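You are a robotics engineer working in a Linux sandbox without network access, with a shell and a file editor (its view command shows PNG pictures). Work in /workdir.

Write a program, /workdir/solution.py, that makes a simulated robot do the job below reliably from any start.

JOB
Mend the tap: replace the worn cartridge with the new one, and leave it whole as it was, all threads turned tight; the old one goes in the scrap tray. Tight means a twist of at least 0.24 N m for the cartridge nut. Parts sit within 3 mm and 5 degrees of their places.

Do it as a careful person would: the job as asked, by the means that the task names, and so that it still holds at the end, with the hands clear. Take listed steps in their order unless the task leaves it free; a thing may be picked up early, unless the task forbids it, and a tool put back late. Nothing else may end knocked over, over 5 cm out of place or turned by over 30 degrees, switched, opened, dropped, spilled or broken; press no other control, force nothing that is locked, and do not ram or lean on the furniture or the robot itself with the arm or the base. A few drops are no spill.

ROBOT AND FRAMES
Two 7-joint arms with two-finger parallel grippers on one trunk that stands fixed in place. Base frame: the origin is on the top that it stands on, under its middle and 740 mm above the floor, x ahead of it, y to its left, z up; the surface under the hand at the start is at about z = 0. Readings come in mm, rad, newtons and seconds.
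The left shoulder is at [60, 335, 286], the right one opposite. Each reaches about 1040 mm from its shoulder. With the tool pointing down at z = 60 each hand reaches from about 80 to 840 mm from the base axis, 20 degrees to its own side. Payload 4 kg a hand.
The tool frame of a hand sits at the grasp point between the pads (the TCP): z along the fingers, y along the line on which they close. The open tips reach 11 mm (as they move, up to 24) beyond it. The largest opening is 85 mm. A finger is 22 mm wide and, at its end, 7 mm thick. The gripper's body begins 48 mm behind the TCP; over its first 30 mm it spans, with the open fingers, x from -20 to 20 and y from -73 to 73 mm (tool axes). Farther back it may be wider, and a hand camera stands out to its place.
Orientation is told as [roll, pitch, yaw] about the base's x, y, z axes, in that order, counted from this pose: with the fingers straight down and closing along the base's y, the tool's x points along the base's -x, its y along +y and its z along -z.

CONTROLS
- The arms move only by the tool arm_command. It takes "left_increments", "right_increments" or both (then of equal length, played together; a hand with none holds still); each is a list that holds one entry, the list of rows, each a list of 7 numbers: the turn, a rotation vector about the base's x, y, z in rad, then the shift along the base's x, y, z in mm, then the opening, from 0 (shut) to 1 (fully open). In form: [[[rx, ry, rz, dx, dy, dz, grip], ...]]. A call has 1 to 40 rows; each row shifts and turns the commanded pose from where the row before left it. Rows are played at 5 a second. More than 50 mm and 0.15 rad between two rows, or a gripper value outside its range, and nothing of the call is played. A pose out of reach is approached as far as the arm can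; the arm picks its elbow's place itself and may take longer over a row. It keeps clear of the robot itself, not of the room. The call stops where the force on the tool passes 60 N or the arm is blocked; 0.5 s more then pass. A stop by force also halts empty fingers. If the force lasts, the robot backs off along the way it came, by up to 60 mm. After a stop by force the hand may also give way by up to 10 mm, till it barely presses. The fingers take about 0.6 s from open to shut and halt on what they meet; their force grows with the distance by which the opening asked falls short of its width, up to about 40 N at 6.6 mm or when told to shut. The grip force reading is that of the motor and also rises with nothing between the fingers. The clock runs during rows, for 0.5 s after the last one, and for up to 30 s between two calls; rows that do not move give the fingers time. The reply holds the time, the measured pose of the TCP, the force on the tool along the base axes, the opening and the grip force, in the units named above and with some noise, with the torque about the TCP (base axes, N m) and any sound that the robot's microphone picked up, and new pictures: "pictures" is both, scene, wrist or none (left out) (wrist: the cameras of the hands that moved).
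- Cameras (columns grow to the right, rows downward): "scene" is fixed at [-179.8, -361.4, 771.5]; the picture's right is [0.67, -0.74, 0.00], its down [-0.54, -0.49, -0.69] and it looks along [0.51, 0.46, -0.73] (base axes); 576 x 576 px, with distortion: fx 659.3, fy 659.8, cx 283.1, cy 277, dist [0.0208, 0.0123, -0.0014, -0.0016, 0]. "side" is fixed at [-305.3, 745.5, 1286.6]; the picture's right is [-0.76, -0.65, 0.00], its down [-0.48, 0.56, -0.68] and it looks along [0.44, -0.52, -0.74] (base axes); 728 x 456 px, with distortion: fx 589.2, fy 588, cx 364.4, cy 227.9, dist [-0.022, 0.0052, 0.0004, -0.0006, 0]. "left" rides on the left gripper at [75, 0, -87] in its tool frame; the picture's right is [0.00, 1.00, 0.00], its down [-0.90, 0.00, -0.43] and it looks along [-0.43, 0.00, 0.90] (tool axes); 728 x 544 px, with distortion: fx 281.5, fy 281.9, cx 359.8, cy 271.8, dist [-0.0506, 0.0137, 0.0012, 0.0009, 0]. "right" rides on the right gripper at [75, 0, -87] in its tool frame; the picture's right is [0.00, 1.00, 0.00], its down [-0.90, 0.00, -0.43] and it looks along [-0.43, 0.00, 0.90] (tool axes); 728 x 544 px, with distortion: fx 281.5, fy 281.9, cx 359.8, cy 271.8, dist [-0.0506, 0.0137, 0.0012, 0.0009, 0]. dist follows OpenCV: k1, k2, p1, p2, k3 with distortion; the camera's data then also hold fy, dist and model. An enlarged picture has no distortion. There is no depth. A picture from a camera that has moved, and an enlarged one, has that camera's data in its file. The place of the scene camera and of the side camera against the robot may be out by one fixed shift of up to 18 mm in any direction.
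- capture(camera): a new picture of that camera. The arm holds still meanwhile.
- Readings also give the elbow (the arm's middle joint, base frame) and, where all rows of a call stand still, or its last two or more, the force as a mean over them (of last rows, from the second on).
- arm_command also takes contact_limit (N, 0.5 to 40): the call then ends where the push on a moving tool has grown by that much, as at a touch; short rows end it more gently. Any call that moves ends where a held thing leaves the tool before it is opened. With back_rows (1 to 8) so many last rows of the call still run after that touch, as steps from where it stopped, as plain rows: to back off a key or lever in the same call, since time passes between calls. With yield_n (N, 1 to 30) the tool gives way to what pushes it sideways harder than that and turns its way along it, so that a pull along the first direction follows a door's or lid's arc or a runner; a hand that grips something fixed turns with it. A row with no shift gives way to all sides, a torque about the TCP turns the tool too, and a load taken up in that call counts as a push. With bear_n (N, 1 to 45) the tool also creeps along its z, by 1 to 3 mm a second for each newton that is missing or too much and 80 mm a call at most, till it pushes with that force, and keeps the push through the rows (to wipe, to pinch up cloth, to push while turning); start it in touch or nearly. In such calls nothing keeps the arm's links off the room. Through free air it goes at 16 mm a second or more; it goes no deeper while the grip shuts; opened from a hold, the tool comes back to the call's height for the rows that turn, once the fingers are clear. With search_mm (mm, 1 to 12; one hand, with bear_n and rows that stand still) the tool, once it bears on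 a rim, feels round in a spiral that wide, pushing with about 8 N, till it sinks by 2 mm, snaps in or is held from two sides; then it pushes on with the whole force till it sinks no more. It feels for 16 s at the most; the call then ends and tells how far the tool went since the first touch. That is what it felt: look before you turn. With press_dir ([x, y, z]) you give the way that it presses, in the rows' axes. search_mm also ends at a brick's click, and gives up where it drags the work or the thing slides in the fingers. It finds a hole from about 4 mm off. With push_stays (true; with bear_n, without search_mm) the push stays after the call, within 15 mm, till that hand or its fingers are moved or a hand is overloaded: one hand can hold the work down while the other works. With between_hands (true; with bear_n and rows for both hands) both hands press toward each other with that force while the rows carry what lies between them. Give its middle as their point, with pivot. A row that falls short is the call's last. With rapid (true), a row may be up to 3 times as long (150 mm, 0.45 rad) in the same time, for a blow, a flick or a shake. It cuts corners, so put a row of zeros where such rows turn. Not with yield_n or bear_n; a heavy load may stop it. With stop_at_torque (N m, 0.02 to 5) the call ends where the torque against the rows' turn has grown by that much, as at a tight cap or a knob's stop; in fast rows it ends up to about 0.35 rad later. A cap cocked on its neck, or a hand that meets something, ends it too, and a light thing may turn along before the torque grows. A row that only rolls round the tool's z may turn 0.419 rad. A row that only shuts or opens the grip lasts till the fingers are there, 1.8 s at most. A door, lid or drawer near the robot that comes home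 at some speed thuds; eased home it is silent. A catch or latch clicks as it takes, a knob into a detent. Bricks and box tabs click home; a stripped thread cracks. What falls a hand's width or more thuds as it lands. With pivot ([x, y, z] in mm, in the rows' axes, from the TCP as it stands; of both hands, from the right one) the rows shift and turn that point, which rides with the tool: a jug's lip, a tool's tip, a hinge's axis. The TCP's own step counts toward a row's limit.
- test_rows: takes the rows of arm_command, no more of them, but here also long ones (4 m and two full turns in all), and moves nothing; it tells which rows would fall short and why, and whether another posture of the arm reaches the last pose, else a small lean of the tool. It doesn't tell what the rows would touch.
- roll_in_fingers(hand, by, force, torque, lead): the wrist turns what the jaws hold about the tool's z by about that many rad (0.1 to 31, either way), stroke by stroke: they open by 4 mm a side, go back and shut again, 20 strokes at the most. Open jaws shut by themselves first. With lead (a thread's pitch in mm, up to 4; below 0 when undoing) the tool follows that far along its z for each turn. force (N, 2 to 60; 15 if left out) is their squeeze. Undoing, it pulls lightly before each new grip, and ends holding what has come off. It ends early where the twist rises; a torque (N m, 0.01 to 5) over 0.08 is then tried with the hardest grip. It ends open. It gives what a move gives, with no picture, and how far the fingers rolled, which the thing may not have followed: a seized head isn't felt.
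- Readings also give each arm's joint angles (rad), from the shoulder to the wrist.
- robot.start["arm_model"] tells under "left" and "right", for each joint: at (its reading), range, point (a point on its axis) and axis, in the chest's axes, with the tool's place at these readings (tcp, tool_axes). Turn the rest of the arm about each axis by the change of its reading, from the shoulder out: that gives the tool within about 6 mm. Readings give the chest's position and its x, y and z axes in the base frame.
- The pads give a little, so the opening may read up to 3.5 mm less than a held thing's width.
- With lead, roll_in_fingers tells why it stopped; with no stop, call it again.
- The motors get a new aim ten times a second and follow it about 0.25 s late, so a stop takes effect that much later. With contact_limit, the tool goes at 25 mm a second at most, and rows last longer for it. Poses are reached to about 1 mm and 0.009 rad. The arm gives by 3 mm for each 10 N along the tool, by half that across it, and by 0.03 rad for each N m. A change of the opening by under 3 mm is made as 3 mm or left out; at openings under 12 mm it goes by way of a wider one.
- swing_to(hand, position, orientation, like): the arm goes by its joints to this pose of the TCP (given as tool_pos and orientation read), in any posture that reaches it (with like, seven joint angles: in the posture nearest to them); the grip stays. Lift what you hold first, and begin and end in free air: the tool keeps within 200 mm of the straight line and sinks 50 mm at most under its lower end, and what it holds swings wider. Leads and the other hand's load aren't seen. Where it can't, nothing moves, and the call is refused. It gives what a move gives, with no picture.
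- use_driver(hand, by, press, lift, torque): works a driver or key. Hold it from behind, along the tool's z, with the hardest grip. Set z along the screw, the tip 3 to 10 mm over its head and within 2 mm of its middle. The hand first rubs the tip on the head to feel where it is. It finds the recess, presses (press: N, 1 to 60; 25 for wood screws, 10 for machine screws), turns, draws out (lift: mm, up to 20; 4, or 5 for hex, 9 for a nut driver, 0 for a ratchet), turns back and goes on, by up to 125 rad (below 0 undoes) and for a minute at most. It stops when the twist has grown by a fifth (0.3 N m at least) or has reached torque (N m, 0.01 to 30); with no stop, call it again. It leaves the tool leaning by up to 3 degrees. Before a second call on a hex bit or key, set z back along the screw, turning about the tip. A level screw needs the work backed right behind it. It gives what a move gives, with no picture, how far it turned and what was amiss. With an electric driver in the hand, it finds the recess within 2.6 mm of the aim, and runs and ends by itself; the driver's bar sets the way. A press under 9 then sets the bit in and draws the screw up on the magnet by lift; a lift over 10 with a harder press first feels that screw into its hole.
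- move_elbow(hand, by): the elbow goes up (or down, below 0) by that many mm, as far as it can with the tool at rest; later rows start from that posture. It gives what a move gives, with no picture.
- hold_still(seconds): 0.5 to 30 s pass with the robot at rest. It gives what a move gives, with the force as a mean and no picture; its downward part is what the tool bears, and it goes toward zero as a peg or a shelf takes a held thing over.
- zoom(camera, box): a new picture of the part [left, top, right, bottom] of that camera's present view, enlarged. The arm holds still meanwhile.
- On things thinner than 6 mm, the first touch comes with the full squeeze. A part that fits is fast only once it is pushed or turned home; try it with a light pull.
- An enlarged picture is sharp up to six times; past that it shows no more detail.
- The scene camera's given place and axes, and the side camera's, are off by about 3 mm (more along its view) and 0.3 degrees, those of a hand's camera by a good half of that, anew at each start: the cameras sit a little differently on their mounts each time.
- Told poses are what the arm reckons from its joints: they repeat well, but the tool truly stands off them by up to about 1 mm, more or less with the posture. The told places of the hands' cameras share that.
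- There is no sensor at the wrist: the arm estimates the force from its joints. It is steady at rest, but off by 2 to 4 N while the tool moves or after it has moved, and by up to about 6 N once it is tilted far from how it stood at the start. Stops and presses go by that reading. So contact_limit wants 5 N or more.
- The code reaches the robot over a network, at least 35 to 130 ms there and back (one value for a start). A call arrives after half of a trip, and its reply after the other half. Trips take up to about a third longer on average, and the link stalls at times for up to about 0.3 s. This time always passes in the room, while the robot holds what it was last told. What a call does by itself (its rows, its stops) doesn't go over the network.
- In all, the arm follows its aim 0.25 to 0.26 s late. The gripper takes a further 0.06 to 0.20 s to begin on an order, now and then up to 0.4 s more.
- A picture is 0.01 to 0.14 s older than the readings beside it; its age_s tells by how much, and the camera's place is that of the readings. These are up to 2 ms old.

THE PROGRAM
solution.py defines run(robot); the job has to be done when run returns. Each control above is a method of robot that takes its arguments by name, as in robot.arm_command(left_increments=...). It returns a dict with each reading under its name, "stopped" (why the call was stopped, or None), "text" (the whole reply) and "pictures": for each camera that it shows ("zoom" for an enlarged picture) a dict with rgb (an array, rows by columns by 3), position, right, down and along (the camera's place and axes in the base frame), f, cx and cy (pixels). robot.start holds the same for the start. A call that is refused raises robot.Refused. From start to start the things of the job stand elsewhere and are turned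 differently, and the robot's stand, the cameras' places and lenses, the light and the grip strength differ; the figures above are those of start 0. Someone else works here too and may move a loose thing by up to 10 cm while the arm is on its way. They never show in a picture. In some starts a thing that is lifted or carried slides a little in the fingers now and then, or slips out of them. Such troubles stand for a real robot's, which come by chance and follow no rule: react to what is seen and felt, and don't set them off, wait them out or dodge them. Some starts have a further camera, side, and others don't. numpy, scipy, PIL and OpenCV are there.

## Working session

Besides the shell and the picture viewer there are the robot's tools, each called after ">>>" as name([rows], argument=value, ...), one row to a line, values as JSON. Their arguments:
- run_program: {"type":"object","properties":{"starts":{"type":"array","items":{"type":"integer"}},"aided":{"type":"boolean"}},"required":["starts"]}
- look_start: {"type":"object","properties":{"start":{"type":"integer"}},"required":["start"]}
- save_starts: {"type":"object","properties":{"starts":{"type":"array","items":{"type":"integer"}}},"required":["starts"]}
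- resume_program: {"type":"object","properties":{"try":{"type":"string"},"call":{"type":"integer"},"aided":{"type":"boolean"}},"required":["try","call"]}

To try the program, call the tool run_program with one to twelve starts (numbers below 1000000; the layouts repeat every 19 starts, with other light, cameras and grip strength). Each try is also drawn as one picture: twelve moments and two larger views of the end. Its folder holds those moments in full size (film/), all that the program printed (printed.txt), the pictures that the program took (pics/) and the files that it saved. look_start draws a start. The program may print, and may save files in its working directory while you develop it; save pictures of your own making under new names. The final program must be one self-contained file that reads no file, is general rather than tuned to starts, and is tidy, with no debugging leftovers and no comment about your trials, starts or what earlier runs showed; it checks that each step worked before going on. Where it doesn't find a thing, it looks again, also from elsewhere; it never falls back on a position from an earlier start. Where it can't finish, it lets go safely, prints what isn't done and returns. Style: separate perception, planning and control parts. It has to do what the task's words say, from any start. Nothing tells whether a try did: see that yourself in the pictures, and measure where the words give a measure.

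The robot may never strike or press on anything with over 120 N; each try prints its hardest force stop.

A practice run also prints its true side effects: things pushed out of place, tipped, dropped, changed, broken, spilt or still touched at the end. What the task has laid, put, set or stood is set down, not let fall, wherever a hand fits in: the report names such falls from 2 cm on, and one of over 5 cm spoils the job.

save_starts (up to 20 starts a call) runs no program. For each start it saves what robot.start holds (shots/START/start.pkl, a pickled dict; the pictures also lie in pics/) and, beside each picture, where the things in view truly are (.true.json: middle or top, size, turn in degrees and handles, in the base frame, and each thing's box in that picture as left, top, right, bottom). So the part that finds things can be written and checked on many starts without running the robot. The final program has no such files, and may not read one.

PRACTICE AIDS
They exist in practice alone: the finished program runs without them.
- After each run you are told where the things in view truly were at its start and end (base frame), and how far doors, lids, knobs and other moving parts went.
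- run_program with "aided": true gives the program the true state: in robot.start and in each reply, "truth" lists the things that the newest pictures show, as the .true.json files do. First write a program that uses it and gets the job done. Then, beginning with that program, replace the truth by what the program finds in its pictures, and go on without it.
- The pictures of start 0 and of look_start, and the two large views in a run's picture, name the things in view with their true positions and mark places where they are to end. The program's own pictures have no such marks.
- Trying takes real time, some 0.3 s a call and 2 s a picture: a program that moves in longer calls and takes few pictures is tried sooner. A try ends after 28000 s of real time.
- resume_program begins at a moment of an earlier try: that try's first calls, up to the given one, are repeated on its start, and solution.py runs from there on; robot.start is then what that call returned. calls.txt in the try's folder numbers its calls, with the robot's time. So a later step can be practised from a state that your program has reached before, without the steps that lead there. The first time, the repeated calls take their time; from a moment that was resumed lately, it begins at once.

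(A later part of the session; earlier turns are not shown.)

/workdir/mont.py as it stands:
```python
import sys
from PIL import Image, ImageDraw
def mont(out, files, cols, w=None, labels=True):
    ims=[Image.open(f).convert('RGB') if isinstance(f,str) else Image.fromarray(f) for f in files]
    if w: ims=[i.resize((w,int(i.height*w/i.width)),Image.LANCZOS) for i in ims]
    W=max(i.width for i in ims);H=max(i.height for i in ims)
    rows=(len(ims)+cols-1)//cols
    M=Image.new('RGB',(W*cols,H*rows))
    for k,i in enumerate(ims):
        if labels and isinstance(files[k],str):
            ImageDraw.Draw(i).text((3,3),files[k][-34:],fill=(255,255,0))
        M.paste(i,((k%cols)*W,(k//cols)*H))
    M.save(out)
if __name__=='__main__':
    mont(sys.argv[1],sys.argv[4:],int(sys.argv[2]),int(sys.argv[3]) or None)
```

```bash
cd /workdir; cat src/60_task.py
```

```text
# ======================================================================================
# The job
# ======================================================================================

TRIES = 10
SURE = 0.35           # the support from which a fit is believed where the part is expected
FOUND = 0.47          # and where it is searched for
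NUT_TORQUE = 0.5      # N m, well over what counts as tight
SNAP_FORCES = 22, 27, 34   # N, tried in turn to push the dome cover and the lever home
STROKE = 4 * np.pi / 3     # rad that the hand turns the nut back with one grip
ENTRY = {NEW: 38, NUT: 17.3, DOME: 14, LEVER: 11.3}   # mm over its seat where a part first meets the tap
STANDS_PROUD = {NEW: 1.5, NUT: 5.5, DOME: 4, LEVER: 6}  # mm over its seat where it may come to rest unpushed


class Mender:
    def __init__(self, robot):
        self.robot = robot
        self.world = World()
        self.arms = {side: Arm(robot, side) for side in ("left", "right")}
        self.work_with("right")
        self.tap = None
        self.panorama = []
        self.surveyed = []
        self.lost = {}

    def work_with(self, side):
        self.arm = self.arms[side]
        self.planner = Planner(self.world, self.arm.reach)

    def steps(self):
        return [("find the tap, the tray and the new cartridge", self.survey),
                ("take off the lever", lambda: self.put_aside(LEVER)),
                ("take off the dome cover", lambda: self.put_aside(DOME)),
                ("unscrew the nut", lambda: self.put_aside(NUT)),
                ("put the worn cartridge in the scrap tray", self.scrap),
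                ("put in the new cartridge", lambda: self.put_on(NEW)),
                ("screw the nut tight", self.fasten),
                ("push on the dome cover", lambda: self.put_on(DOME)),
                ("push on the lever", lambda: self.put_on(LEVER))]

    # ---- Getting about ----------------------------------------------------------------

    def travel(self, goal, *onward):
        """Takes the hand to the goal, if there is a way there and to the poses that come after it."""
        arm = self.arm
        arm.raise_elbow()
        path = self.planner.route(arm.pose, goal, arm.opening, arm.load)
        if path is None or not arm.reaches([*path, *onward]):
            arm.reach.barred.append(goal)
            return False
        arm.follow(path)
        return True

    def persist(self, step):
        """Runs the step till it ends without a mishap."""
        for _ in range(TRIES):
            try:
                if step() is not False:
                    return
            except Mishap as mishap:
                print(f"Trying again: {mishap}.")
                self.recover()
        raise Stuck(f"it did not work in {TRIES} tries")

    def recover(self):
        """Leaves the hand empty and in free air; a part that was in it is to be looked for."""
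        arm = self.arm
        if arm.load and arm.opening > 4:
            try:
                arm.feel(line(arm.pose, raised(arm.pose, np.clip(230 - arm.pose[2, 3], 1, STAND_OFF)), 10))
                self.park()
                return
            except Mishap as mishap:
                print(f"Letting go where it is: {mishap}.")
                self.lower_load()
        if arm.load:
            self.lost[arm.load.part] = carry(arm.pose @ arm.load.pose, arm.load.part.pivot)
        arm.let_go(max(arm.opening + 8, 30))
        arm.feel(line(arm.pose, backed(arm.pose, np.clip(260 - arm.pose[2, 3], 1, STAND_OFF))))

    def lower_load(self):
        """Lowers what the hand holds till it rests on something."""
        load, self.arm.load = self.arm.load, None
        if load and self.arm.opening > 4:
            hand = self.arm.pose
            drop = carry(hand @ load.pose, load.part.skin)[:, 2].min()
            self.arm.feel(line(hand, raised(hand, -drop), 3), contact_limit=7)
        self.arm.load = load

    # ---- Survey -----------------------------------------------------------------------

    def survey(self):
        views = [arm.first_view for arm in self.arms.values()]
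        for view in views:
            self.world.table.add(view)
        self.tap = find_tap(views)
        if self.tap is None:
            self.tap = self.explore(views, find_tap, "tap")
        self.place_tap(views)
        picture = self.robot.start["pictures"]["scene"]
        tray = find_box(TRAY, "red", [*views, View(picture, pose(), white_balance(picture))], [])
        places = [self.tap[:3, 3], *blue_spots(views)[:1], *([] if tray is None else [tray[:3, 3]])]
        self.work_with(choose_side(self.robot.start, places))
        self.persist(lambda: self.rest_other_arm(places))
        self.persist(self.circle_the_tap)
        self.place_tap(self.panorama)
        block = find_box(BLOCK, "wood", self.panorama, self.world.others())
        if block is not None:
            self.world.places[BLOCK] = block
        self.find_tray(list(self.panorama))
        for shape, T in self.world.others():
            self.world.table.leave_out(shape, T)
        self.lost[NEW] = None
        self.persist(lambda: self.search(NEW))
        self.world.table.leave_out(NEW, self.world.places[NEW])
        self.surveyed = self.world.others()

    def find_tray(self, views):
        self.world.places[TRAY] = self.explore(
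            views, lambda views: find_box(TRAY, "red", views, self.world.others()), "scrap tray")

    def place_tap(self, views):
        self.world.places.update({SLAB: self.tap, BODY: self.tap})
        self.world.places.update({part: self.seat(part) for part in (WORN, NUT, DOME, LEVER)})
        self.world.places[SPOUT] = find_spout(self.tap, views)
        self.world.table.leave_out(SLAB, self.tap)

    def seat(self, part):
        return raised(self.tap, part.seat)

    def explore(self, views, find, name):
        """Adds views from new places over the table till `find` gives something."""
        for _ in range(10):
            found = find(views)
            if found is not None:
                return found
            goal = self.planner.lookout([view.hand for view in views])
            if goal is None:
                break
            if self.travel(goal):
                views.append(self.arm.look())
                self.world.table.add(views[-1])
        raise Stuck(f"the {name} is nowhere to be seen")

    def rest_other_arm(self, places):
        """Draws the idle arm in toward its shoulder and swings it away from the work."""
        idle = next(arm for arm in self.arms.values() if arm is not self.arm)
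        idle.straighten()
        radius, azimuth, _, yaw = idle.reach.polar(idle.pose)[:4]
        idle.follow(idle.reach.arc(idle.pose, idle.reach.from_polar([min(radius, 280), azimuth, 440, yaw, 0, 0, 0])))
        busy = np.vstack([spaced(p, self.arm.reach.shoulder, 50) for p in places] + places)
        for _ in range(4):
            self.world.table.add(idle.look())
            path = idle.reach.arc(idle.pose, Planner(self.world, idle.reach).resting(idle.pose, busy))
            if idle.reaches(path):
                idle.follow(path)
        self.arm.reach.other_arm = np.linspace(idle.reach.shoulder[:2], idle.pose[:2, 3], 6)

    def circle_the_tap(self):
        """Turns the hand over the tap, high for the lie of the table and low for the lever's
        dots, which tell how the camera sits on the hand and just where the tap's axis is."""
        arm, sightings, panorama = self.arm, [], []
        dots = carry(self.seat(LEVER), LEVER.dots.mean(0))
        arm.go(raised(arm.pose, max(1, 350 - arm.pose[2, 3])), 30)
        arm.straighten()
        first = np.sign(arm.reach.posture(arm.pose)[3])
        tour = [(330, roll) for roll in (2.4, 1.2, 0, -1.2, -2.4)] + [(225, roll) for roll in (-2.3, -0.8, 0.8, 2.3)]
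        for z, roll in tour:
            goal = arm.reach.over(np.r_[dots[:2], z], first * roll)
            while np.isinf(arm.reach.strain(goal)) and goal[2, 3] > 230:
                goal = raised(goal, -10)
            if not panorama:
                arm.follow(arm.reach.arc(arm.pose, raised(goal, 20)))
            arm.follow(arm.reach.arc(arm.pose, goal))
            if z > 300:
                panorama.append(arm.look())
                self.world.table.add(panorama[-1])
            view = arm.look_at(dots, 25)
            sightings += [(view, pixels) for pixels, T in dot_pairs(view) if apart(T, self.seat(LEVER))[0] < 15][:1]
        if len(sightings) < 6:
            raise Mishap("the lever's dots don't show")
        arm.slant, axis, misfit = calibrate(sightings)
        if misfit > 0.6:
            raise Mishap("the views of the lever's dots disagree")
        for view in panorama:
            view.place(view.told @ arm.slant)
        slab = refine(SLAB, self.tap, panorama, self.world.others(SLAB), STANDING, np.eye(3), 5)
        self.tap, self.panorama = upright(np.r_[axis, 0], yaw_of(slab.pose)), panorama

    # ---- Finding a part ---------------------------------------------------------------

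    def look_at(self, part, T):
        return self.arm.look_at(carry(T, part.middle), part.radius + 10)

    def lose(self, part, why):
        self.lost[part] = carry(self.world.places.pop(part), part.pivot)
        raise Mishap(why)

    def sight(self, part, standing=True):
        """Fits the part where it is believed to be, from where the hand is; else it is lost."""
        T, others = self.world.places[part], self.world.others(part)
        views = [self.look_at(part, T)]
        fit = (locate_standing if standing and tilt_of(T) < 1e-3 else locate_near)(part, T, views, others)
        if fit.support < SURE:
            self.lose(part, f"the {part.name} is not where it was")
        return nearest_alike(part, fit.pose, T)

    def search(self, part):
        """Looks for a lost part: where it was last, then over the table from the places of the survey."""
        last = self.lost[part]
        self.arm.jaws(WIDEST)
        if last is not None and norm(last[:2] - self.tap[:2, 3]) < 30 and last[2] > 85:
            if self.examine(part, self.seat(part)[:3, 3] + part.pivot, part.seat + np.arange(0, 42, 3.0)):
                return
        for spot in self.likely_spots(part, last):
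            levels = self.world.levels_near(spot)
            if self.examine(part, np.r_[spot[:2], levels[-1] + 15], levels):
                return
        raise Mishap(f"the {part.name} was not found")

    def likely_spots(self, part, last):
        if last is None:
            yield from blue_spots(self.panorama)[:2]
        elif last[2] < 70:
            yield last
        pairs = []
        for views in (self.panorama[::2], self.panorama[1::2]):
            for before in views:
                if self.travel(before.hand):
                    pairs.append((before, self.arm.look()))
            if part is NEW:
                yield from blue_spots([now for _, now in pairs])[:2]
            else:
                known = [(shape, T) for shape, T in self.world.others() + self.surveyed if isinstance(shape, Part)]
                yield from changed_spots(pairs, known, self.tap)[:3]

    def examine(self, part, spot, levels):
        """Looks at a spot from several sides; tells whether the part lies there, and notes how."""
        views = []
        for goal in self.planner.viewpoints(spot, 130, 3):
            if self.travel(goal):
                views.append(self.arm.look_at(spot, part.radius + 28))
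        if len(views) < 2:
            return False
        T, support = locate_anyhow(part, spot, levels, views, self.world.others(part))
        if support < FOUND or (T[2, 3] < 80 and self.world.overlaps(part, T)):
            return False
        if not has_its_colour(part, T, views):
            return False
        for level in (*self.world.levels_near(spot), part.seat):
            if tilt_of(T) < 0.04 and abs(level - T[2, 3]) < 1.4:
                T = upright(np.r_[T[:2, 3], level], yaw_of(T))
        self.world.places[part] = T
        del self.lost[part]
        return True

    def check_load(self):
        """Sees how the part sits in the fingers now."""
        arm, part = self.arm, self.arm.load.part
        view = self.look_at(part, arm.pose @ arm.load.pose)
        fit = locate_held(part, view.hand @ arm.load.pose, view)
        if fit.support < SURE:
            raise Mishap(f"it does not show how the {part.name} sits in the fingers")
        arm.load = Load(part, nearest_alike(part, inverse(view.hand) @ fit.pose, arm.load.pose))

    def check_tray(self):
        """Sees from over the tray whether it is still there, and else finds it anew."""
        arm = self.arm
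        T, others = self.world.places.pop(TRAY), self.world.others(TRAY)
        others.append((arm.load.part, arm.pose @ arm.load.pose))
        fit = locate(TRAY, [T], lattice(ticks_within(6, 3), ticks_within(6, 3), [0]), [arm.look()], others, STANDING, 3)
        if fit.support > 0.25 and apart(fit.pose, T)[0] < 6:
            self.world.places[TRAY] = T
            return True
        arm.go(raised(arm.pose, 280 - arm.pose[2, 3]))
        self.find_tray([arm.look()])
        return False

    # ---- Handling a part --------------------------------------------------------------

    def take_hold(self, part, grasp):
        """Goes to the part and shuts the fingers on it. None if it has moved and needs a new plan."""
        arm = self.arm
        believed = self.world.places[part]
        if not self.travel(backed(believed @ grasp.pose, STAND_OFF), believed @ grasp.pose):
            return None
        arm.jaws(grasp.width + grasp.gap)
        T = self.world.places[part] = self.sight(part)
        distance, angle = apart(T, believed)
        if distance > 5 or angle > 0.15 or np.isinf(self.planner.tightness(part, T, grasp._replace(reserve=1))):
            return None
        hand = T @ grasp.pose
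        arm.go(backed(hand, 32))
        try:
            arm.go(hand, 5, contact_limit=9)
        except Mishap:
            self.lose(part, f"the fingers met something on their way round the {part.name}")
        arm.settle(hand)
        arm.jaws(0)
        if not -7 < arm.opening - grasp.width < 2.5:
            self.lose(part, f"the fingers did not close on the {part.name} as they should")
        held = inverse(arm.pose) @ T
        return Load(part, shifted(held, -EY * carry(held, part.pivot)[1]))

    def pick(self, part, grasp):
        """Takes the part and lifts it clear; tells False if it had moved and needs a new plan."""
        arm = self.arm
        load = self.take_hold(part, grasp)
        if not load:
            return False
        if part is NUT and apart(self.world.places[NUT], self.seat(NUT))[0] < 4:
            self.unscrew(grasp.width)
        del self.world.places[part]
        arm.load, hand = load, arm.pose
        out = self.planner.way_out(hand, arm.opening, load)
        path = line(hand, raised(hand, STAND_OFF) if out is None else out, 3)
        arm.follow(path[:5] + path[-1:4:-3][::-1])
        self.check_load()
        return True

    def grip_nut_anew(self, width, way):
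        """Moves the grip on by whole flats, so that the wrist can then turn a full stroke that way."""
        arm = self.arm
        hand = arm.pose
        back = way * FLATS[1] * np.floor((way * arm.reach.posture(hand)[3] + 2.5) / FLATS[1])
        arm.jaws(width + JAW_GAP)
        arm.roll(-back)
        arm.raise_elbow()
        arm.settle(hand_down(np.r_[self.tap[:2, 3], hand[2, 3]], yaw_of(hand) - back))
        arm.jaws(0)

    def screw_down(self, width):
        """Turns the held nut on, stroke by stroke; tells whether it came to stand against the full twist."""
        arm = self.arm
        for _ in range(9):
            self.grip_nut_anew(width, -1)
            if arm.roll(-STROKE, THREAD_PITCH, 0.15, stop_at_torque=NUT_TORQUE):
                self.grip_nut_anew(width, -1)
                if arm.roll(-0.4, 0, 0.04, stop_at_torque=NUT_TORQUE):
                    return True
        return False

    def unscrew(self, width):
        """Turns the held nut back, stroke by stroke, till a light pull takes it off its thread."""
        arm = self.arm
        for _ in range(9):
            self.grip_nut_anew(width, 1)
            hand, lead = arm.pose, THREAD_PITCH * STROKE / (2 * np.pi)
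            arm.feel([raised(hand, 1)])
            if arm.roll(STROKE, THREAD_PITCH):
                raise Mishap("the nut does not turn")
            low = arm.pose[2, 3]
            if not arm.feel(line(arm.pose, raised(arm.pose, 7), 1.5), contact_limit=9) and arm.pose[2, 3] > low + 4.5:
                return
            arm.feel([raised(arm.pose, hand[2, 3] + lead - arm.pose[2, 3])])
        raise Mishap("the nut does not come off its thread")

    def placing(self, targets):
        """The best of the targets for the load as it is held, or None."""
        load = self.arm.load
        placing = self.planner.placing(load.part, Grasp(inverse(load.pose), self.arm.opening, 0.3), targets)
        return placing and placing[1]

    def bring_over(self, targets, height):
        """Carries the load to so many mm over the best of the targets, and gives that target."""
        arm, part = self.arm, self.arm.load.part
        for _ in range(5):
            target = self.placing(targets())
            if target is None:
                raise Mishap(f"the {part.name} can't be put there as it is held")
            over = raised(target, height)
            if apart(arm.pose @ arm.load.pose, over)[0] > 20:
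                hand = target @ inverse(arm.load.pose)
                if not self.travel(backed(hand, STAND_OFF), hand):
                    continue
                if targets == self.planner.scrapping and not self.check_tray():
                    continue
            arm.go(over @ inverse(arm.load.pose), 8)
            self.check_load()
            distance, angle = apart(arm.pose @ arm.load.pose, over)
            if distance < 2 and angle < 0.06:
                arm.settle(over @ inverse(arm.load.pose))
                return target
        raise Mishap(f"the {part.name} keeps sliding in the fingers")

    def lower_to(self, target):
        """Lowers the load gently till it rests; gives how far over the target that is."""
        arm = self.arm
        arm.feel(line(arm.pose, raised(target, -2) @ inverse(arm.load.pose), 2), contact_limit=6)
        return (arm.pose @ arm.load.pose)[2, 3] - target[2, 3]

    def release(self, T):
        self.world.places[self.arm.load.part] = T
        self.arm.let_go(self.arm.opening + JAW_GAP)
        self.arm.go(backed(self.arm.pose, STAND_OFF))

    def set_down(self, targets):
        """Puts the load on the best of the targets; if it has to go there tipped, it is to be looked for."""
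        part = self.arm.load.part
        target = self.bring_over(targets, 12)
        if self.lower_to(target) > 3:
            raise Mishap(f"the {part.name} met something on its way down")
        if tilt_of(target) > 0.05:
            self.release(target)
            self.lost[part] = carry(self.world.places.pop(part), part.pivot)
        else:
            level = max(z for z in self.world.levels_near(target[:3, 3]) if z < target[2, 3] + 1)
            self.release(raised(target, level - target[2, 3]))
            self.world.places[part] = self.sight(part)

    def park(self):
        spots = self.planner.parking(self.arm.load.part, self.tap)
        self.set_down(lambda: spots)

    def fetch(self, part, targets, pitch=np.pi):
        """Picks the part up so that it can go to one of the targets. Where one grasp can't do
        that, it stands the part on the table instead, and tells False."""
        if part in self.lost:
            self.search(part)
        grasp = self.planner.grasp(part, targets(), pitch)
        if grasp:
            return self.pick(part, grasp)
        grasp = self.planner.grasp(part, self.planner.parking(part, self.tap))
        if grasp is None:
            raise Stuck(f"there is no way to take hold of the {part.name}")
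        if self.pick(part, grasp):
            self.park()
        return False

    # ---- The steps --------------------------------------------------------------------

    def put_aside(self, part):
        def step():
            if part in self.lost:
                self.search(part)
            if not self.on_tap(part):
                return True
            if self.fetch(part, lambda: self.planner.parking(part, self.tap), 0.01):
                self.park()
            return False

        self.persist(step)

    def scrap(self):
        def step():
            if WORN in self.lost:
                self.search(WORN)
            in_tray = carry(inverse(self.world.places[TRAY]) @ self.world.places[WORN], WORN.middle)
            if np.all(np.abs(in_tray) < (55, 40, 45)):
                return True
            if self.fetch(WORN, self.planner.scrapping):
                self.set_down(self.planner.scrapping)
            return False

        self.persist(step)

    def put_on(self, part):
        def seats():
            turns = np.arange(0, 2 * np.pi, np.pi / 6) if part in (NUT, DOME) else [0]
            return [Target(self.seat(part) @ upright((0, 0, 0), a), 0.5 * (a > 0)) for a in turns]

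        def step():
            if not self.fetch(part, seats, 0.3):
                return False
            self.arm.snapped = False
            target = self.bring_over(seats, ENTRY[part] + 8)
            proud = self.lower_to(target)
            if proud > STANDS_PROUD[part]:
                raise Mishap(f"the {part.name} stopped {proud:.1f} mm short of its seat")
            if part is LEVER:
                self.arm.press(SNAP_FORCES[0])
            self.release(raised(target, proud if part is NUT else 0))
            if part in (DOME, LEVER):
                self.snap_home(part)
            self.check_seated(part)

        self.persist(step)

    def snap_home(self, part):
        """Pushes on the part's top with both fingertips till it is heard to snap."""
        arm = self.arm
        for force in SNAP_FORCES:
            if arm.snapped:
                return
            top = raised(self.seat(part), part.solids[0].rims[:, 1].max() + tip_reach(22))
            hand = min((top @ hand_down((0, 0, 0), a) for a in (0, np.pi)), key=arm.reach.strain)
            arm.jaws(22)
            if self.travel(raised(hand, 40), hand):
                arm.go(raised(hand, STANDS_PROUD[part] + 2))
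                arm.feel(line(arm.pose, hand, 1.5), contact_limit=6)
                arm.press(force)
                arm.go(raised(hand, STAND_OFF))
        if not arm.snapped:
            raise Mishap(f"the {part.name} has not snapped home")

    def check_seated(self, part):
        """Sees that the part sits in the tap as it is believed to. What has snapped home is level."""
        self.arm.jaws(max(self.arm.opening, 60))
        T, seat = self.sight(part, standing=part in (DOME, LEVER)), self.world.places[part]
        if not alike(raised(T, np.clip(seat[2, 3] - T[2, 3], -1, 2)), seat, 2, np.radians(3.5)):
            self.world.places[part] = T
            raise Mishap(f"the {part.name} is not in its seat")

    def fasten(self):
        def step():
            if NUT in self.lost or not self.on_tap(NUT):
                self.put_on(NUT)
            loose = self.world.places[NUT]
            grasp = self.planner.grasp(NUT, [Target(loose)], 0.01)
            if not grasp or not self.take_hold(NUT, grasp):
                return False
            tight = self.screw_down(grasp.width)
            self.arm.let_go(grasp.width + JAW_GAP)
            self.arm.go(backed(self.arm.pose, STAND_OFF))
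            self.world.places[NUT] = self.sight(NUT)
            self.world.places[NUT] = T = self.sight(NUT, standing=False)
            if tight and alike(T, nearest_alike(NUT, self.seat(NUT) @ upright((0, 0, 0), yaw_of(T) - yaw_of(self.tap)), T), 1.5, 0.05):
                return True
            self.put_aside(NUT)
            return False

        self.persist(step)

    def on_tap(self, part):
        T = self.world.places[part]
        return norm(T[:2, 3] - self.tap[:2, 3]) < 45 and T[2, 3] > 70

    def stand_clear(self):
        self.lower_load()
        if self.arm.load:
            self.arm.let_go(self.arm.opening + JAW_GAP)
        self.arm.feel(line(self.arm.pose, raised(self.arm.pose, max(1, 300 - self.arm.pose[2, 3]))))


def nearest_alike(part, T, like):
    """Of the poses in which the part is the same as at T, the one nearest to `like`."""
    if part.dots is not None:
        return T
    spin = yaw_of(inverse(T) @ like)
    return T @ upright((0, 0, 0), spin - wrap(spin, part.period) if part.period else spin)


def run(robot):
    mender = Mender(robot)
    steps = mender.steps()
    for done, (name, step) in enumerate(steps):
        try:
            step()
        except (Stuck, Mishap) as trouble:
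            print(f"Could not {name}: {trouble}.")
            print("Not done: " + "; ".join(name for name, _ in steps[done:]) + ".")
            break
    else:
        print("The tap is mended.")
    mender.stand_clear()
```

View /workdir/m.png

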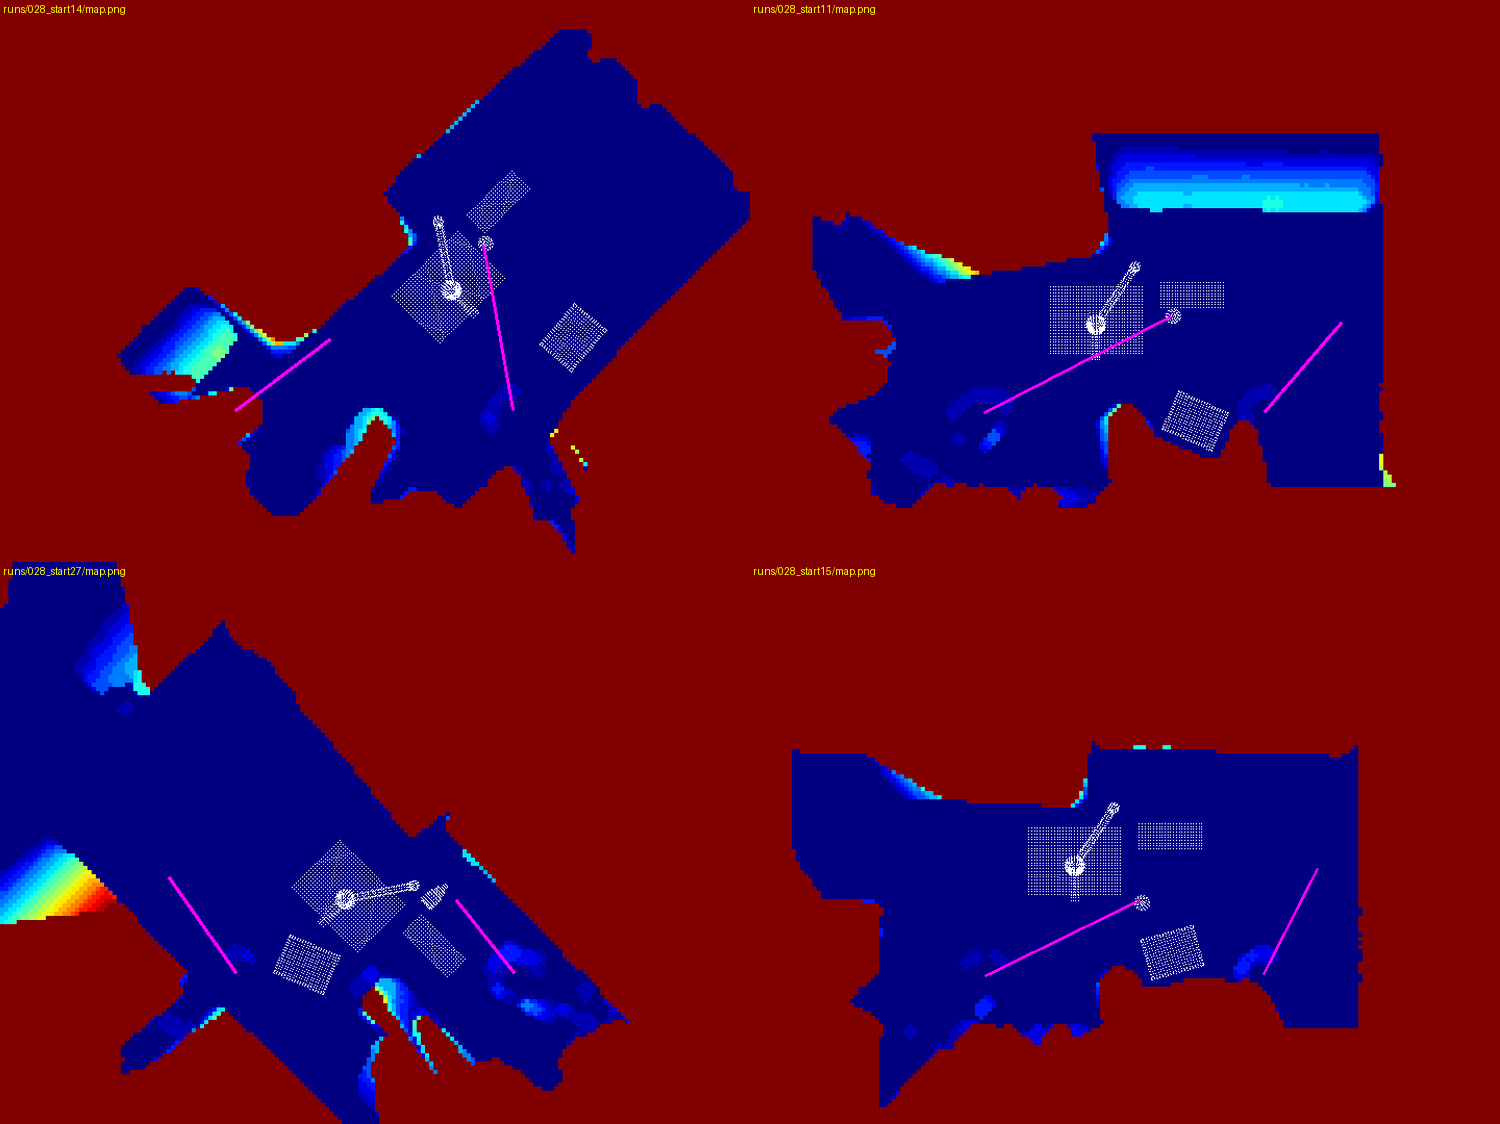

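```bash
cd /workdir; cat dev/state.py; cat dev/replay.py; cat dev/show.sh; cat dev/sub.py; ls runs | tail -15; ls dev; cat /tmp/mc.py
```

```text
import sys,time,glob,pickle,collections; sys.path[:0]=['/workdir/dev','/workdir']
from replay import *
class Un(pickle.Unpickler):
    def persistent_load(self,k): return None if k=='robot' else getattr(sol,k)
    def find_class(self,m,n): return getattr(sol,n) if m=='devsol' else super().find_class(m,n)
def state(run,k):
    m=Mender.__new__(Mender); m.__dict__.update(Un(open(glob.glob('/workdir/runs/%s*/state%d.pkl'%(run,k))[0],'rb')).load()); return m
def why(pl,part,T,grasp):
    w=pl.world; hand,wide=T@grasp.pose,grasp.width+JAW_GAP
    c=[[round(float(w.clearance(s,hand,[part])),1) for s in gripper(round(o))] for o in (wide,grasp.width)]
    hover=backed(hand,STAND_OFF)
    return c, round(float(min(pl.room(S,wide,None,[part]) for S in line(hand,hover,20))),1), 'hov %.1f'%pl.reach.strain(hover), pl.way_out(hand,grasp.width,Load(part,inverse(grasp.pose))) is not None, 'tight %.2f'%pl.tightness(part,T,grasp)
import sys,time,glob,pickle; sys.path[:0]=['/workdir/dev','/workdir']
import numpy as np,cv2,sol
from sol import *; from mont import mont
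np.set_printoptions(precision=2,suppress=True,linewidth=200)
def P(T): return '(%.2f %.2f %.2f|y%.1f t%.1f)' % (*T[:3,3], np.degrees(yaw_of(T)), np.degrees(tilt_of(T)))
def rec(run,n):
    d=pickle.load(open(glob.glob('/workdir/runs/%03d_*/f%02d.pkl'%(run,n))[0],'rb'))
    d['views']=[View(dict(v['picture'],rgb=cv2.imdecode(v['jpg'],1)),v['slant'],v['balance'],v['opening']) for v in d['views']]
    d['shape']=getattr(sol,d['part']); d['others']=[(getattr(sol,k),T) for k,T in d['others']]
    return d
def redo(d):
    f=getattr(sol,d['fn'])
    if d['fn']=='locate_held': return f(d['shape'],*d['args'],d['views'][0])
    return f(d['shape'],*d['args'],d['views'],d['others'])
def draw(view,shape,T,others=(),sp=9):
    im=np.ascontiguousarray(np.clip(view.rgb,0,255).astype(np.uint8))
    e=seen_edges(view,shape,T,others,sp)
    for u,v in view.project(carry(T,e[:,:3])): cv2.circle(im,(int(u*8),int(v*8)),11,(0,255,0),-1,cv2.LINE_AA,3)
    return im
def dims(cases,make,d0,reaches=(1.5,1,.8,.7,.7)):
    """cases: list of [views,T,others,free(6 flags)]; joint fit of dims and poses"""
    d=np.array(d0,float)
    for reach in reaches:
        Js=[];rs=[];ws=[]; sh=make(d); alts=[make(d+1e-4*e) for e in np.eye(len(d))]
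        for ci,(views,T,others,free) in enumerate(cases):
            for v in views:
                eye=carry(inverse(T),v.eye); E=sh.edges(eye,1.0); Pts=carry(T,E[:,:3])
                keep=v.shows(v.project(Pts),4)&(sh.distance(E[:,:3])>-.3)&~v.hidden(Pts,[(sh,T),*others])
                if keep.sum()<3: continue
                f,n,w=match_edges(v,E[keep],T,reach); s=v.scale(Pts.mean(0))
                res=lambda Q:np.sum((v.project(Q[keep])-f)*n,1)/s
                r0=res(Pts); J=np.zeros((len(r0),len(d)+6*len(cases)))
                for k,a in enumerate(alts):
                    E2=a.edges(eye,1.0)
                    if len(E2)==len(E): J[:,k]=(res(carry(T,E2[:,:3]))-r0)*1e4
                g=np.stack([(res(Pts+.01*e)-r0)*100 for e in np.eye(3)],1)
                J[:,len(d)+6*ci:len(d)+6*ci+6]=np.hstack([g,np.cross(Pts[keep]-T[:3,3],g)/20])*free
                Js.append(J); rs.append(r0); ws.append(w/(1+(r0/.2)**2))
        J,r,W=np.vstack(Js),np.concatenate(rs),np.concatenate(ws)
        x=-np.linalg.solve(J.T@(J*W[:,None])+np.eye(J.shape[1])*.3,J.T@(r*W)); d+=x[:len(d)]
        for ci,c in enumerate(cases):
            y=x[len(d)+6*ci:][:6]; c[1]=nudged(c[1],c[1][:3,3],y[:3],y[3:]/20)
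    print(d,'rms %.3f'%np.sqrt((W*r*r).sum()/W.sum()),[P(c[1]) for c in cases]); return make(d)
#!/bin/bash
# show.sh run [from-pattern] : the log without plain moves
f=$(ls -d /workdir/runs/$1*/ | head -1)log.txt
sed -n "/${2:-.}/,\$p" $f | grep -vE '^    t[0-9]+ . arm_ \{\} .*\]  $' | sed -E 's/ q\[[^]]*\]//; s/stopped in row ([0-9]+) \([a-z]+ hand\): /STOP\1 /; s/the force on the tool changed.*asked; the commanded/touch/' | grep -v parking | cut -c1-${3:-190}
def sub(f,*pairs):
    f='/workdir/'+f; s=open(f).read()
    for a,b in zip(pairs[::2],pairs[1::2]):
        assert a in s,(f,a); s=s.replace(a,b)
    open(f,'w').write(s)
025_start9
026_start8
027_start5
028_start10
028_start11
028_start13
028_start14
028_start15
028_start16
028_start18
028_start21
028_start22
028_start23
028_start27
028_start31
cal.py
lib0.py
meas.py
replay.py
show.sh
sol.py
state.py
sub.py
tail.py
tools.py
truth.py
import sys; sys.path.insert(0,'/workdir/dev')
from state import *
from multiprocessing import Pool
def job(a):
    run,seed=a; rng=np.random.default_rng(seed)
    m=state(run,4); pl=m.planner; T0=m.world.places[NEW]; out=[]
    for k in range(12):
        while True:
            d=rng.uniform(30,100); a=rng.uniform(0,7); at=carry(T0,NEW.pivot)[:2]+d*np.array([np.cos(a),np.sin(a)])
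            if k%2: 
                ax=turn(EZ,rng.uniform(0,7))@turn(EY,np.pi/2)@turn(EZ,rng.uniform(0,7)); T=pose(np.r_[at,17.5]-ax@NEW.pivot,ax)
            else: T=upright(np.r_[at,0],rng.uniform(0,7))
            pts=carry(T,NEW.skin); top=pts.copy(); top[:,2]=25
            if m.world.distance(pts,[NEW]).min()>3 and m.world.distance(top,[NEW]).min()>3 and m.world.table.height(pts).max()<100: break
        m.world.places[NEW]=T; t0=time.time()
        g=pl.grasp(NEW,[Target(m.seat(NEW))],0.3); how='direct'
        if not g: g=pl.grasp(NEW,pl.parking(NEW,m.tap)); how='park' if g else 'NONE'
        loc=carry(inverse(m.tap),carry(T,NEW.pivot))
        out.append((run,'lying' if k%2 else 'stand',how,loc.round(),round(time.time()-t0,1),g and (g.width,round(np.degrees(g.pitch)),g.gap,round(float(pl.tightness(NEW,T,g)),1))))
    return out
with Pool(4) as p:
    R=sum(p.map(job,[(r,s) for r in ('024_start8','024_start17','024_start3','024_start12') for s in range(3)]),[])
print(collections.Counter((r[0],r[1],r[2]) for r in R))
for r in R:
    if r[2]=='NONE' or r[5][3]>1.5: print(r)
print(max(r[4] for r in R))
```

```bash
cd /workdir; ls shots/0 shots/0/pics | head -30; ls runs/028_start14 runs/028_start14/film | grep -v '^f[0-9]' | head -40; python3 mont.py m.png 3 620 shots/0/pics/*side.png shots/8/pics/*scene.png shots/14/pics/*scene.png shots/0/pics/*left.png shots/8/pics/*right.png shots/14/pics/*left.png 2>&1 | tail -2
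```

```text
shots/0:
pics
start.pkl

shots/0/pics:
000_left.json
000_left.png
000_left.true.json
000_right.json
000_right.png
000_right.true.json
000_scene.json
000_scene.png
000_scene.true.json
000_side.json
000_side.png
000_side.true.json
runs/028_start14:
calls.txt
film
film.png
log.txt
map.png
pics
printed.txt
solution.py
state0.pkl
state1.pkl
state2.pkl
state3.pkl
state4.pkl
state5.pkl
state6.pkl

runs/028_start14/film:
00_0s.png
01_21s.png
02_46s.png
03_73s.png
04_98s.png
05_121s.png
06_143s.png
07_179s.png
08_228s.png
09_282s.png
10_351s.png
11_435s.png
```

View /workdir/m.png

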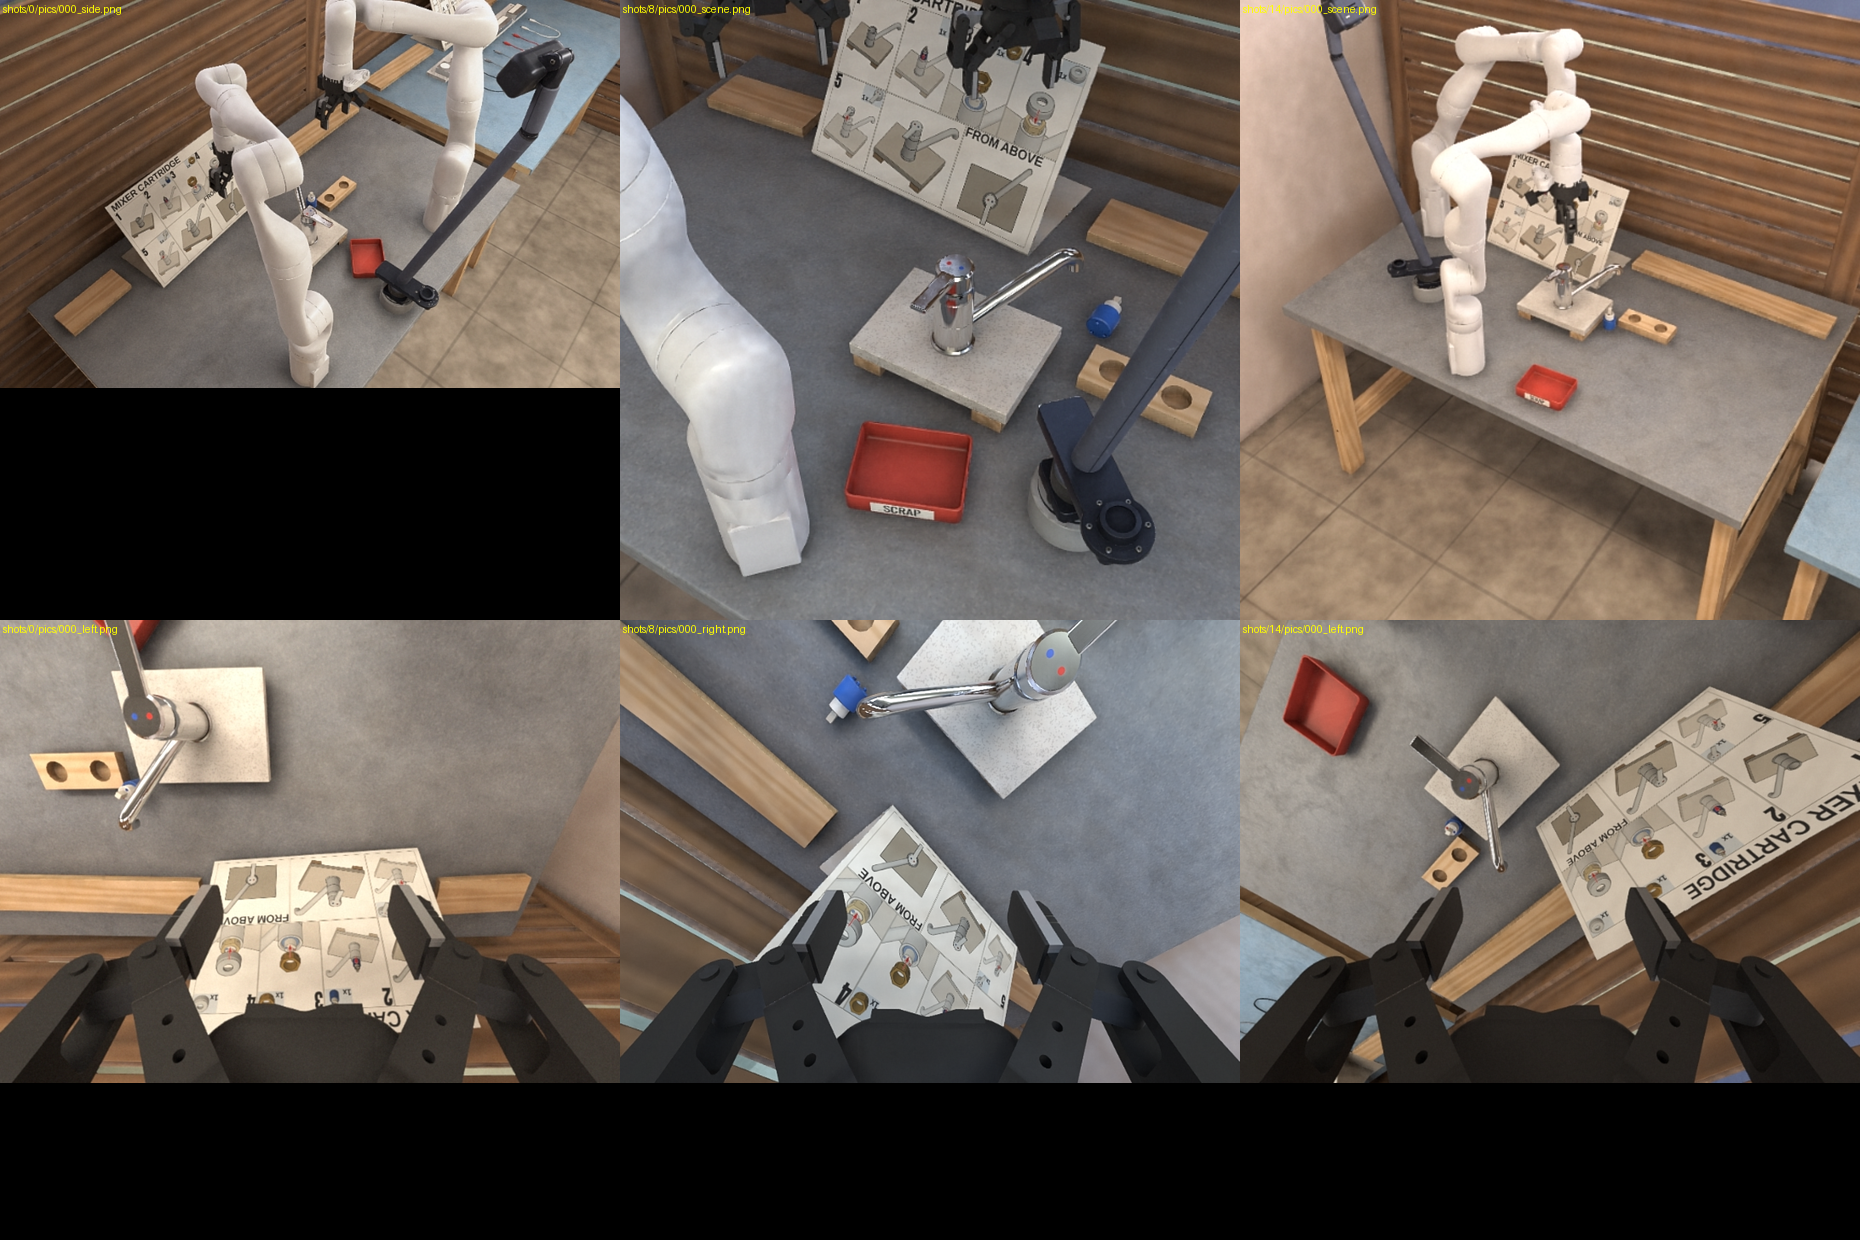

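```bash
cd /workdir; for r in runs/02[58]_*; do echo -n "$r: "; grep -E '^  lower_to' $r/log.txt | awk '{z=$5; sub(/\|.*/,"",z); if (z>80) printf "%s@%d ", $2, z}'; echo; done; dev/show.sh 028_start31 "step 3 done" 200 | sed -n 1,40p
```

```text
runs/025_start17: -1.25@85 0.04@87 
runs/025_start5: -1.36@85 
runs/025_start6: -1.48@85 
runs/025_start7: -1.18@85 
runs/025_start8: 
runs/025_start9: -1.51@85 
runs/028_start10: 1.44@88 
runs/028_start11: 2.01@89 -0.68@86 
runs/028_start13: -0.68@86 
runs/028_start14: -1.12@85 
runs/028_start15: -0.87@86 
runs/028_start16: -1.35@85 
runs/028_start18: -0.14@86 
runs/028_start21: -1.71@85 -1.18@85 
runs/028_start22: 0.62@87 
runs/028_start23: 
runs/028_start27: 
runs/028_start31: -1.16@85 
== step 3 done (unscrew the nut) call 156 t=237
  grasp ('WORN', ('w24 p0 c0.0', '(269.71 269.60 151.95|y-112.7 t0.0)')) [0.4s]
  #15 standing WORN (269.55 269.83 87.00|y-3.0 t0.0) s=0.63  [0.2s]
    t246 r arm_ {'contact_limit': 9} (269.34 269.65 152.06|y-115.3 t0.1) w40.3 F[ 0.9  1.4 -1. ]  
  #16 held WORN (269.02 268.27 146.81|y-1.8 t0.7) s=0.64 moved [-1.15 -0.12  1.29] [-0.05 -0.7  -1.18] [0.3s]
Trying again: the worn cartridge keeps sliding in the fingers.
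  #17 held WORN (329.84 -130.00 10.96|y-23.8 t0.3) s=0.63 moved [-0.16 -0.04  2.04] [ 0.07 -0.36 -6.66] [0.3s]
  #18 held WORN (329.76 -130.93 11.56|y-29.6 t0.1) s=0.64 moved [-0.16 -0.01  0.34] [ 0.02 -0.01 -0.02] [0.3s]
    t264 r arm_ {'contact_limit': 6} (329.45 -129.87 67.32|y-150.3 t1.3) w23.6 F[1.3 0.  1.6]  
  lower_to -1.34 (328.90 -129.73 -1.34|y-30.0 t0.0) [2.7s]
  #19 standing WORN (330.47 -129.60 -0.00|y-29.5 t0.0) s=0.61  [0.2s]
  grasp ('WORN', ('w24 p0 c0.0', '(330.47 -129.60 64.95|y-127.0 t0.0)')) [0.6s]
  #20 standing WORN (330.10 -129.34 -0.00|y-30.4 t0.0) s=0.61  [0.2s]
    t274 r arm_ {'contact_limit': 9} (330.37 -129.98 65.04|y-127.9 t0.0) w39.1 F[ 2.2  1.1 -0.4]  
  #21 held WORN (329.20 -130.92 59.27|y-27.4 t1.0) s=0.67 moved [-0.68 -0.06  1.3 ] [-0.03 -1.09 -2.96] [0.3s]
  #22 held WORN (1.94 151.22 16.42|y-100.8 t0.0) s=0.70 moved [ 0.23 -0.04 -0.37] [ 0.03 -0.04 -0.3 ] [0.3s]
    t290 r arm_ {'contact_limit': 6} (2.34 150.63 68.31|y158.4 t1.4) w23.6 F[0.5 0.4 1.3] STOP8 touch  
  lower_to -0.88 (1.95 151.34 3.12|y-100.8 t0.0) [3.5s]
  #23 standing WORN (2.60 151.14 4.00|y-100.8 t0.0) s=0.65  [0.3s]
== step 4 done (put the worn cartridge in the scrap tray) call 205 t=293
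  grasp ('NEW', ('w24 p0 c0.0', '(261.45 58.59 64.95|y-81.5 t0.0)')) [0.3s]
  #24 standing NEW (261.22 59.05 -0.00|y103.8 t0.0) s=0.66  [0.3s]
    t302 r arm_ {'contact_limit': 9} (261.05 58.82 64.90|y-84.0 t0.3) w39.1 F[ 1.5  1.  -0.1]  
  #25 held NEW (261.71 57.54 59.33|y104.6 t1.1) s=0.75 moved [-0.41 -0.14  0.67] [-0.   -1.09 -0.77] [0.3s]
  #26 held NEW (269.39 268.97 130.30|y-0.2 t0.0) s=0.72 moved [-0.15  0.01  2.64] [ 0.01 -0.27  0.18] [0.2s]
  #27 held NEW (270.72 269.75 134.25|y0.3 t0.0) s=0.72 moved [ 0.06 -0.   -0.14] [-0.01 -0.01 -0.44] [0.3s]
    t322 r arm_ {'contact_limit': 6} (269.34 269.99 153.42|y171.1 t1.4) w23.6 F[ 0.2  0.8 -0.6]  
  lower_to -1.16 (269.41 270.28 85.84|y-0.2 t0.0) [7.8s]
  #28 near NEW (270.30 269.59 87.04|y1.7 t0.5) s=0.69  [0.1s]
== step 5 done (put in the new cartridge) call 229 t=325
  grasp ('NUT', ('w34 p0 c0.0', '(449.09 -90.41 29.37|y-120.2 t0.0)')) [0.2s]
  #29 standing NUT (454.16 -81.94 0.00|y34.3 t0.0) s=0.00  [0.2s]
Trying again: the cartridge nut is not where it was.
  #30 anyhow NUT (416.62 -106.88 19.62|y35.5 t76.3) s=0.00  [2.5s]
  #31 anyhow NUT (292.80 61.49 32.03|y0.9 t88.2) s=0.22  [8.6s]
    t379 r move {'by': 300} (285.10 79.07 164.89|y-3.7 t0.2) w85.0 F[1.8 0.6 0.1]  ['right hand out of reach, approached as far as the arm can: row 1']
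  #32 anyhow NUT (172.00 14.84 5.33|y-56.0 t9.0) s=0.27  [3.6s]
  #33 anyhow NUT (292.88 62.44 32.06|y0.8 t88.4) s=0.23  [4.5s]
    t434 r move {'by': 300} (286.65 80.02 164.92|y-3.8 t0.1) w85.0 F[-0.4  1.5 -0.5]  ['right hand out of reach, approached as far as the arm can: row 1']
    t444 r move {'by': 300} (358.78 -152.77 145.05|y74.2 t0.0) w85.0 F[ 1.8  1.5 -0.6]  ['right hand out of reach, approached as far as the arm can: row 1']
```

```bash
cd /workdir; dev/show.sh 028_start27 "step 4 done" 200 | sed -n 1,50p; tail -5 runs/028_start27/printed.txt
```

```text
== step 4 done (put the worn cartridge in the scrap tray) call 178 t=263
  grasp ('NEW', None) [0.1s]
  grasp ('NEW', ('w9 p90 c0.6', '(273.16 -167.14 35.94|y-47.3 t171.9)')) [1.3s]
  #19 near NEW (227.05 -122.07 15.23|y-43.7 t89.3) s=0.61  [0.1s]
    t274 r arm_ {'contact_limit': 9} (273.17 -167.46 35.10|y-47.7 t169.5) w25.2 F[0.6 0.9 2.1]  
  #20 held NEW (226.73 -122.30 75.89|y-46.3 t89.9) s=0.59 moved [ 0.08 -0.12 -0.19] [ 0.   0.5 -0.8] [0.2s]
Trying again: the new cartridge can't be put there as it is held.
Letting go where it is: the new cartridge can't be put there as it is held.
    t292 r arm_ {'contact_limit': 7} (274.06 -167.71 35.44|y-47.7 t169.5) w8.8 F[-0.8  0.3  1.4]  
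  #21 anyhow NEW (226.89 -121.25 17.46|y-47.6 t90.4) s=0.61  [3.6s]
  grasp ('NEW', None) [0.0s]
  grasp ('NEW', ('w24 p90 c0.5', '(260.71 -156.92 37.03|y-47.7 t177.0)')) [1.1s]
  #22 near NEW (227.25 -121.75 15.05|y-47.8 t89.1) s=0.62  [0.1s]
    t324 r arm_ {'contact_limit': 9} (261.87 -157.10 36.99|y-47.8 t176.3) w40.4 F[-0.3 -0.1  1.9]  
  #23 held NEW (227.85 -122.90 76.20|y-47.0 t92.5) s=0.59 moved [-0.86 -0.18  1.13] [-0.01  3.1  -0.4 ] [0.2s]
Trying again: the new cartridge can't be put there as it is held.
Letting go where it is: the new cartridge can't be put there as it is held.
    t344 r arm_ {'contact_limit': 7} (261.41 -156.44 39.79|y-47.8 t176.3) w23.6 F[-0.7 -0.5  1.1]  
  #24 anyhow NEW (223.13 -125.10 17.75|y136.4 t90.3) s=0.62  [3.7s]
  grasp ('NEW', None) [0.0s]
  grasp ('NEW', ('w24 p90 c0.5', '(257.36 -160.30 37.44|y-46.9 t177.3)')) [1.1s]
  #25 near NEW (223.76 -125.63 15.19|y124.9 t89.1) s=0.61  [0.1s]
    t376 r arm_ {'contact_limit': 9} (257.42 -160.62 36.36|y-47.1 t2.1) w40.0 F[0.4 0.4 1.1]  
  #26 held NEW (224.58 -126.60 76.67|y153.6 t92.1) s=0.62 moved [-0.54 -0.08  1.03] [ 0.03  2.91 -0.55] [0.2s]
Trying again: the new cartridge can't be put there as it is held.
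Letting go where it is: the new cartridge can't be put there as it is held.
    t396 r arm_ {'contact_limit': 7} (258.14 -160.32 36.66|y-46.8 t1.6) w23.6 F[-0.3 -0.3  1.3]  
  #27 anyhow NEW (223.91 -124.45 17.99|y139.2 t90.4) s=0.60  [5.6s]
  grasp ('NEW', None) [0.0s]
  grasp ('NEW', None) [4.7s]
Could not put in the new cartridge: there is no way to take hold of the new cartridge.
Not done: put in the new cartridge; screw the nut tight; push on the dome cover; push on the lever.
real 936s cpu 51s calls 171
Could not put in the new cartridge: there is no way to take hold of the new cartridge.
real 936s cpu 51s calls 171
```

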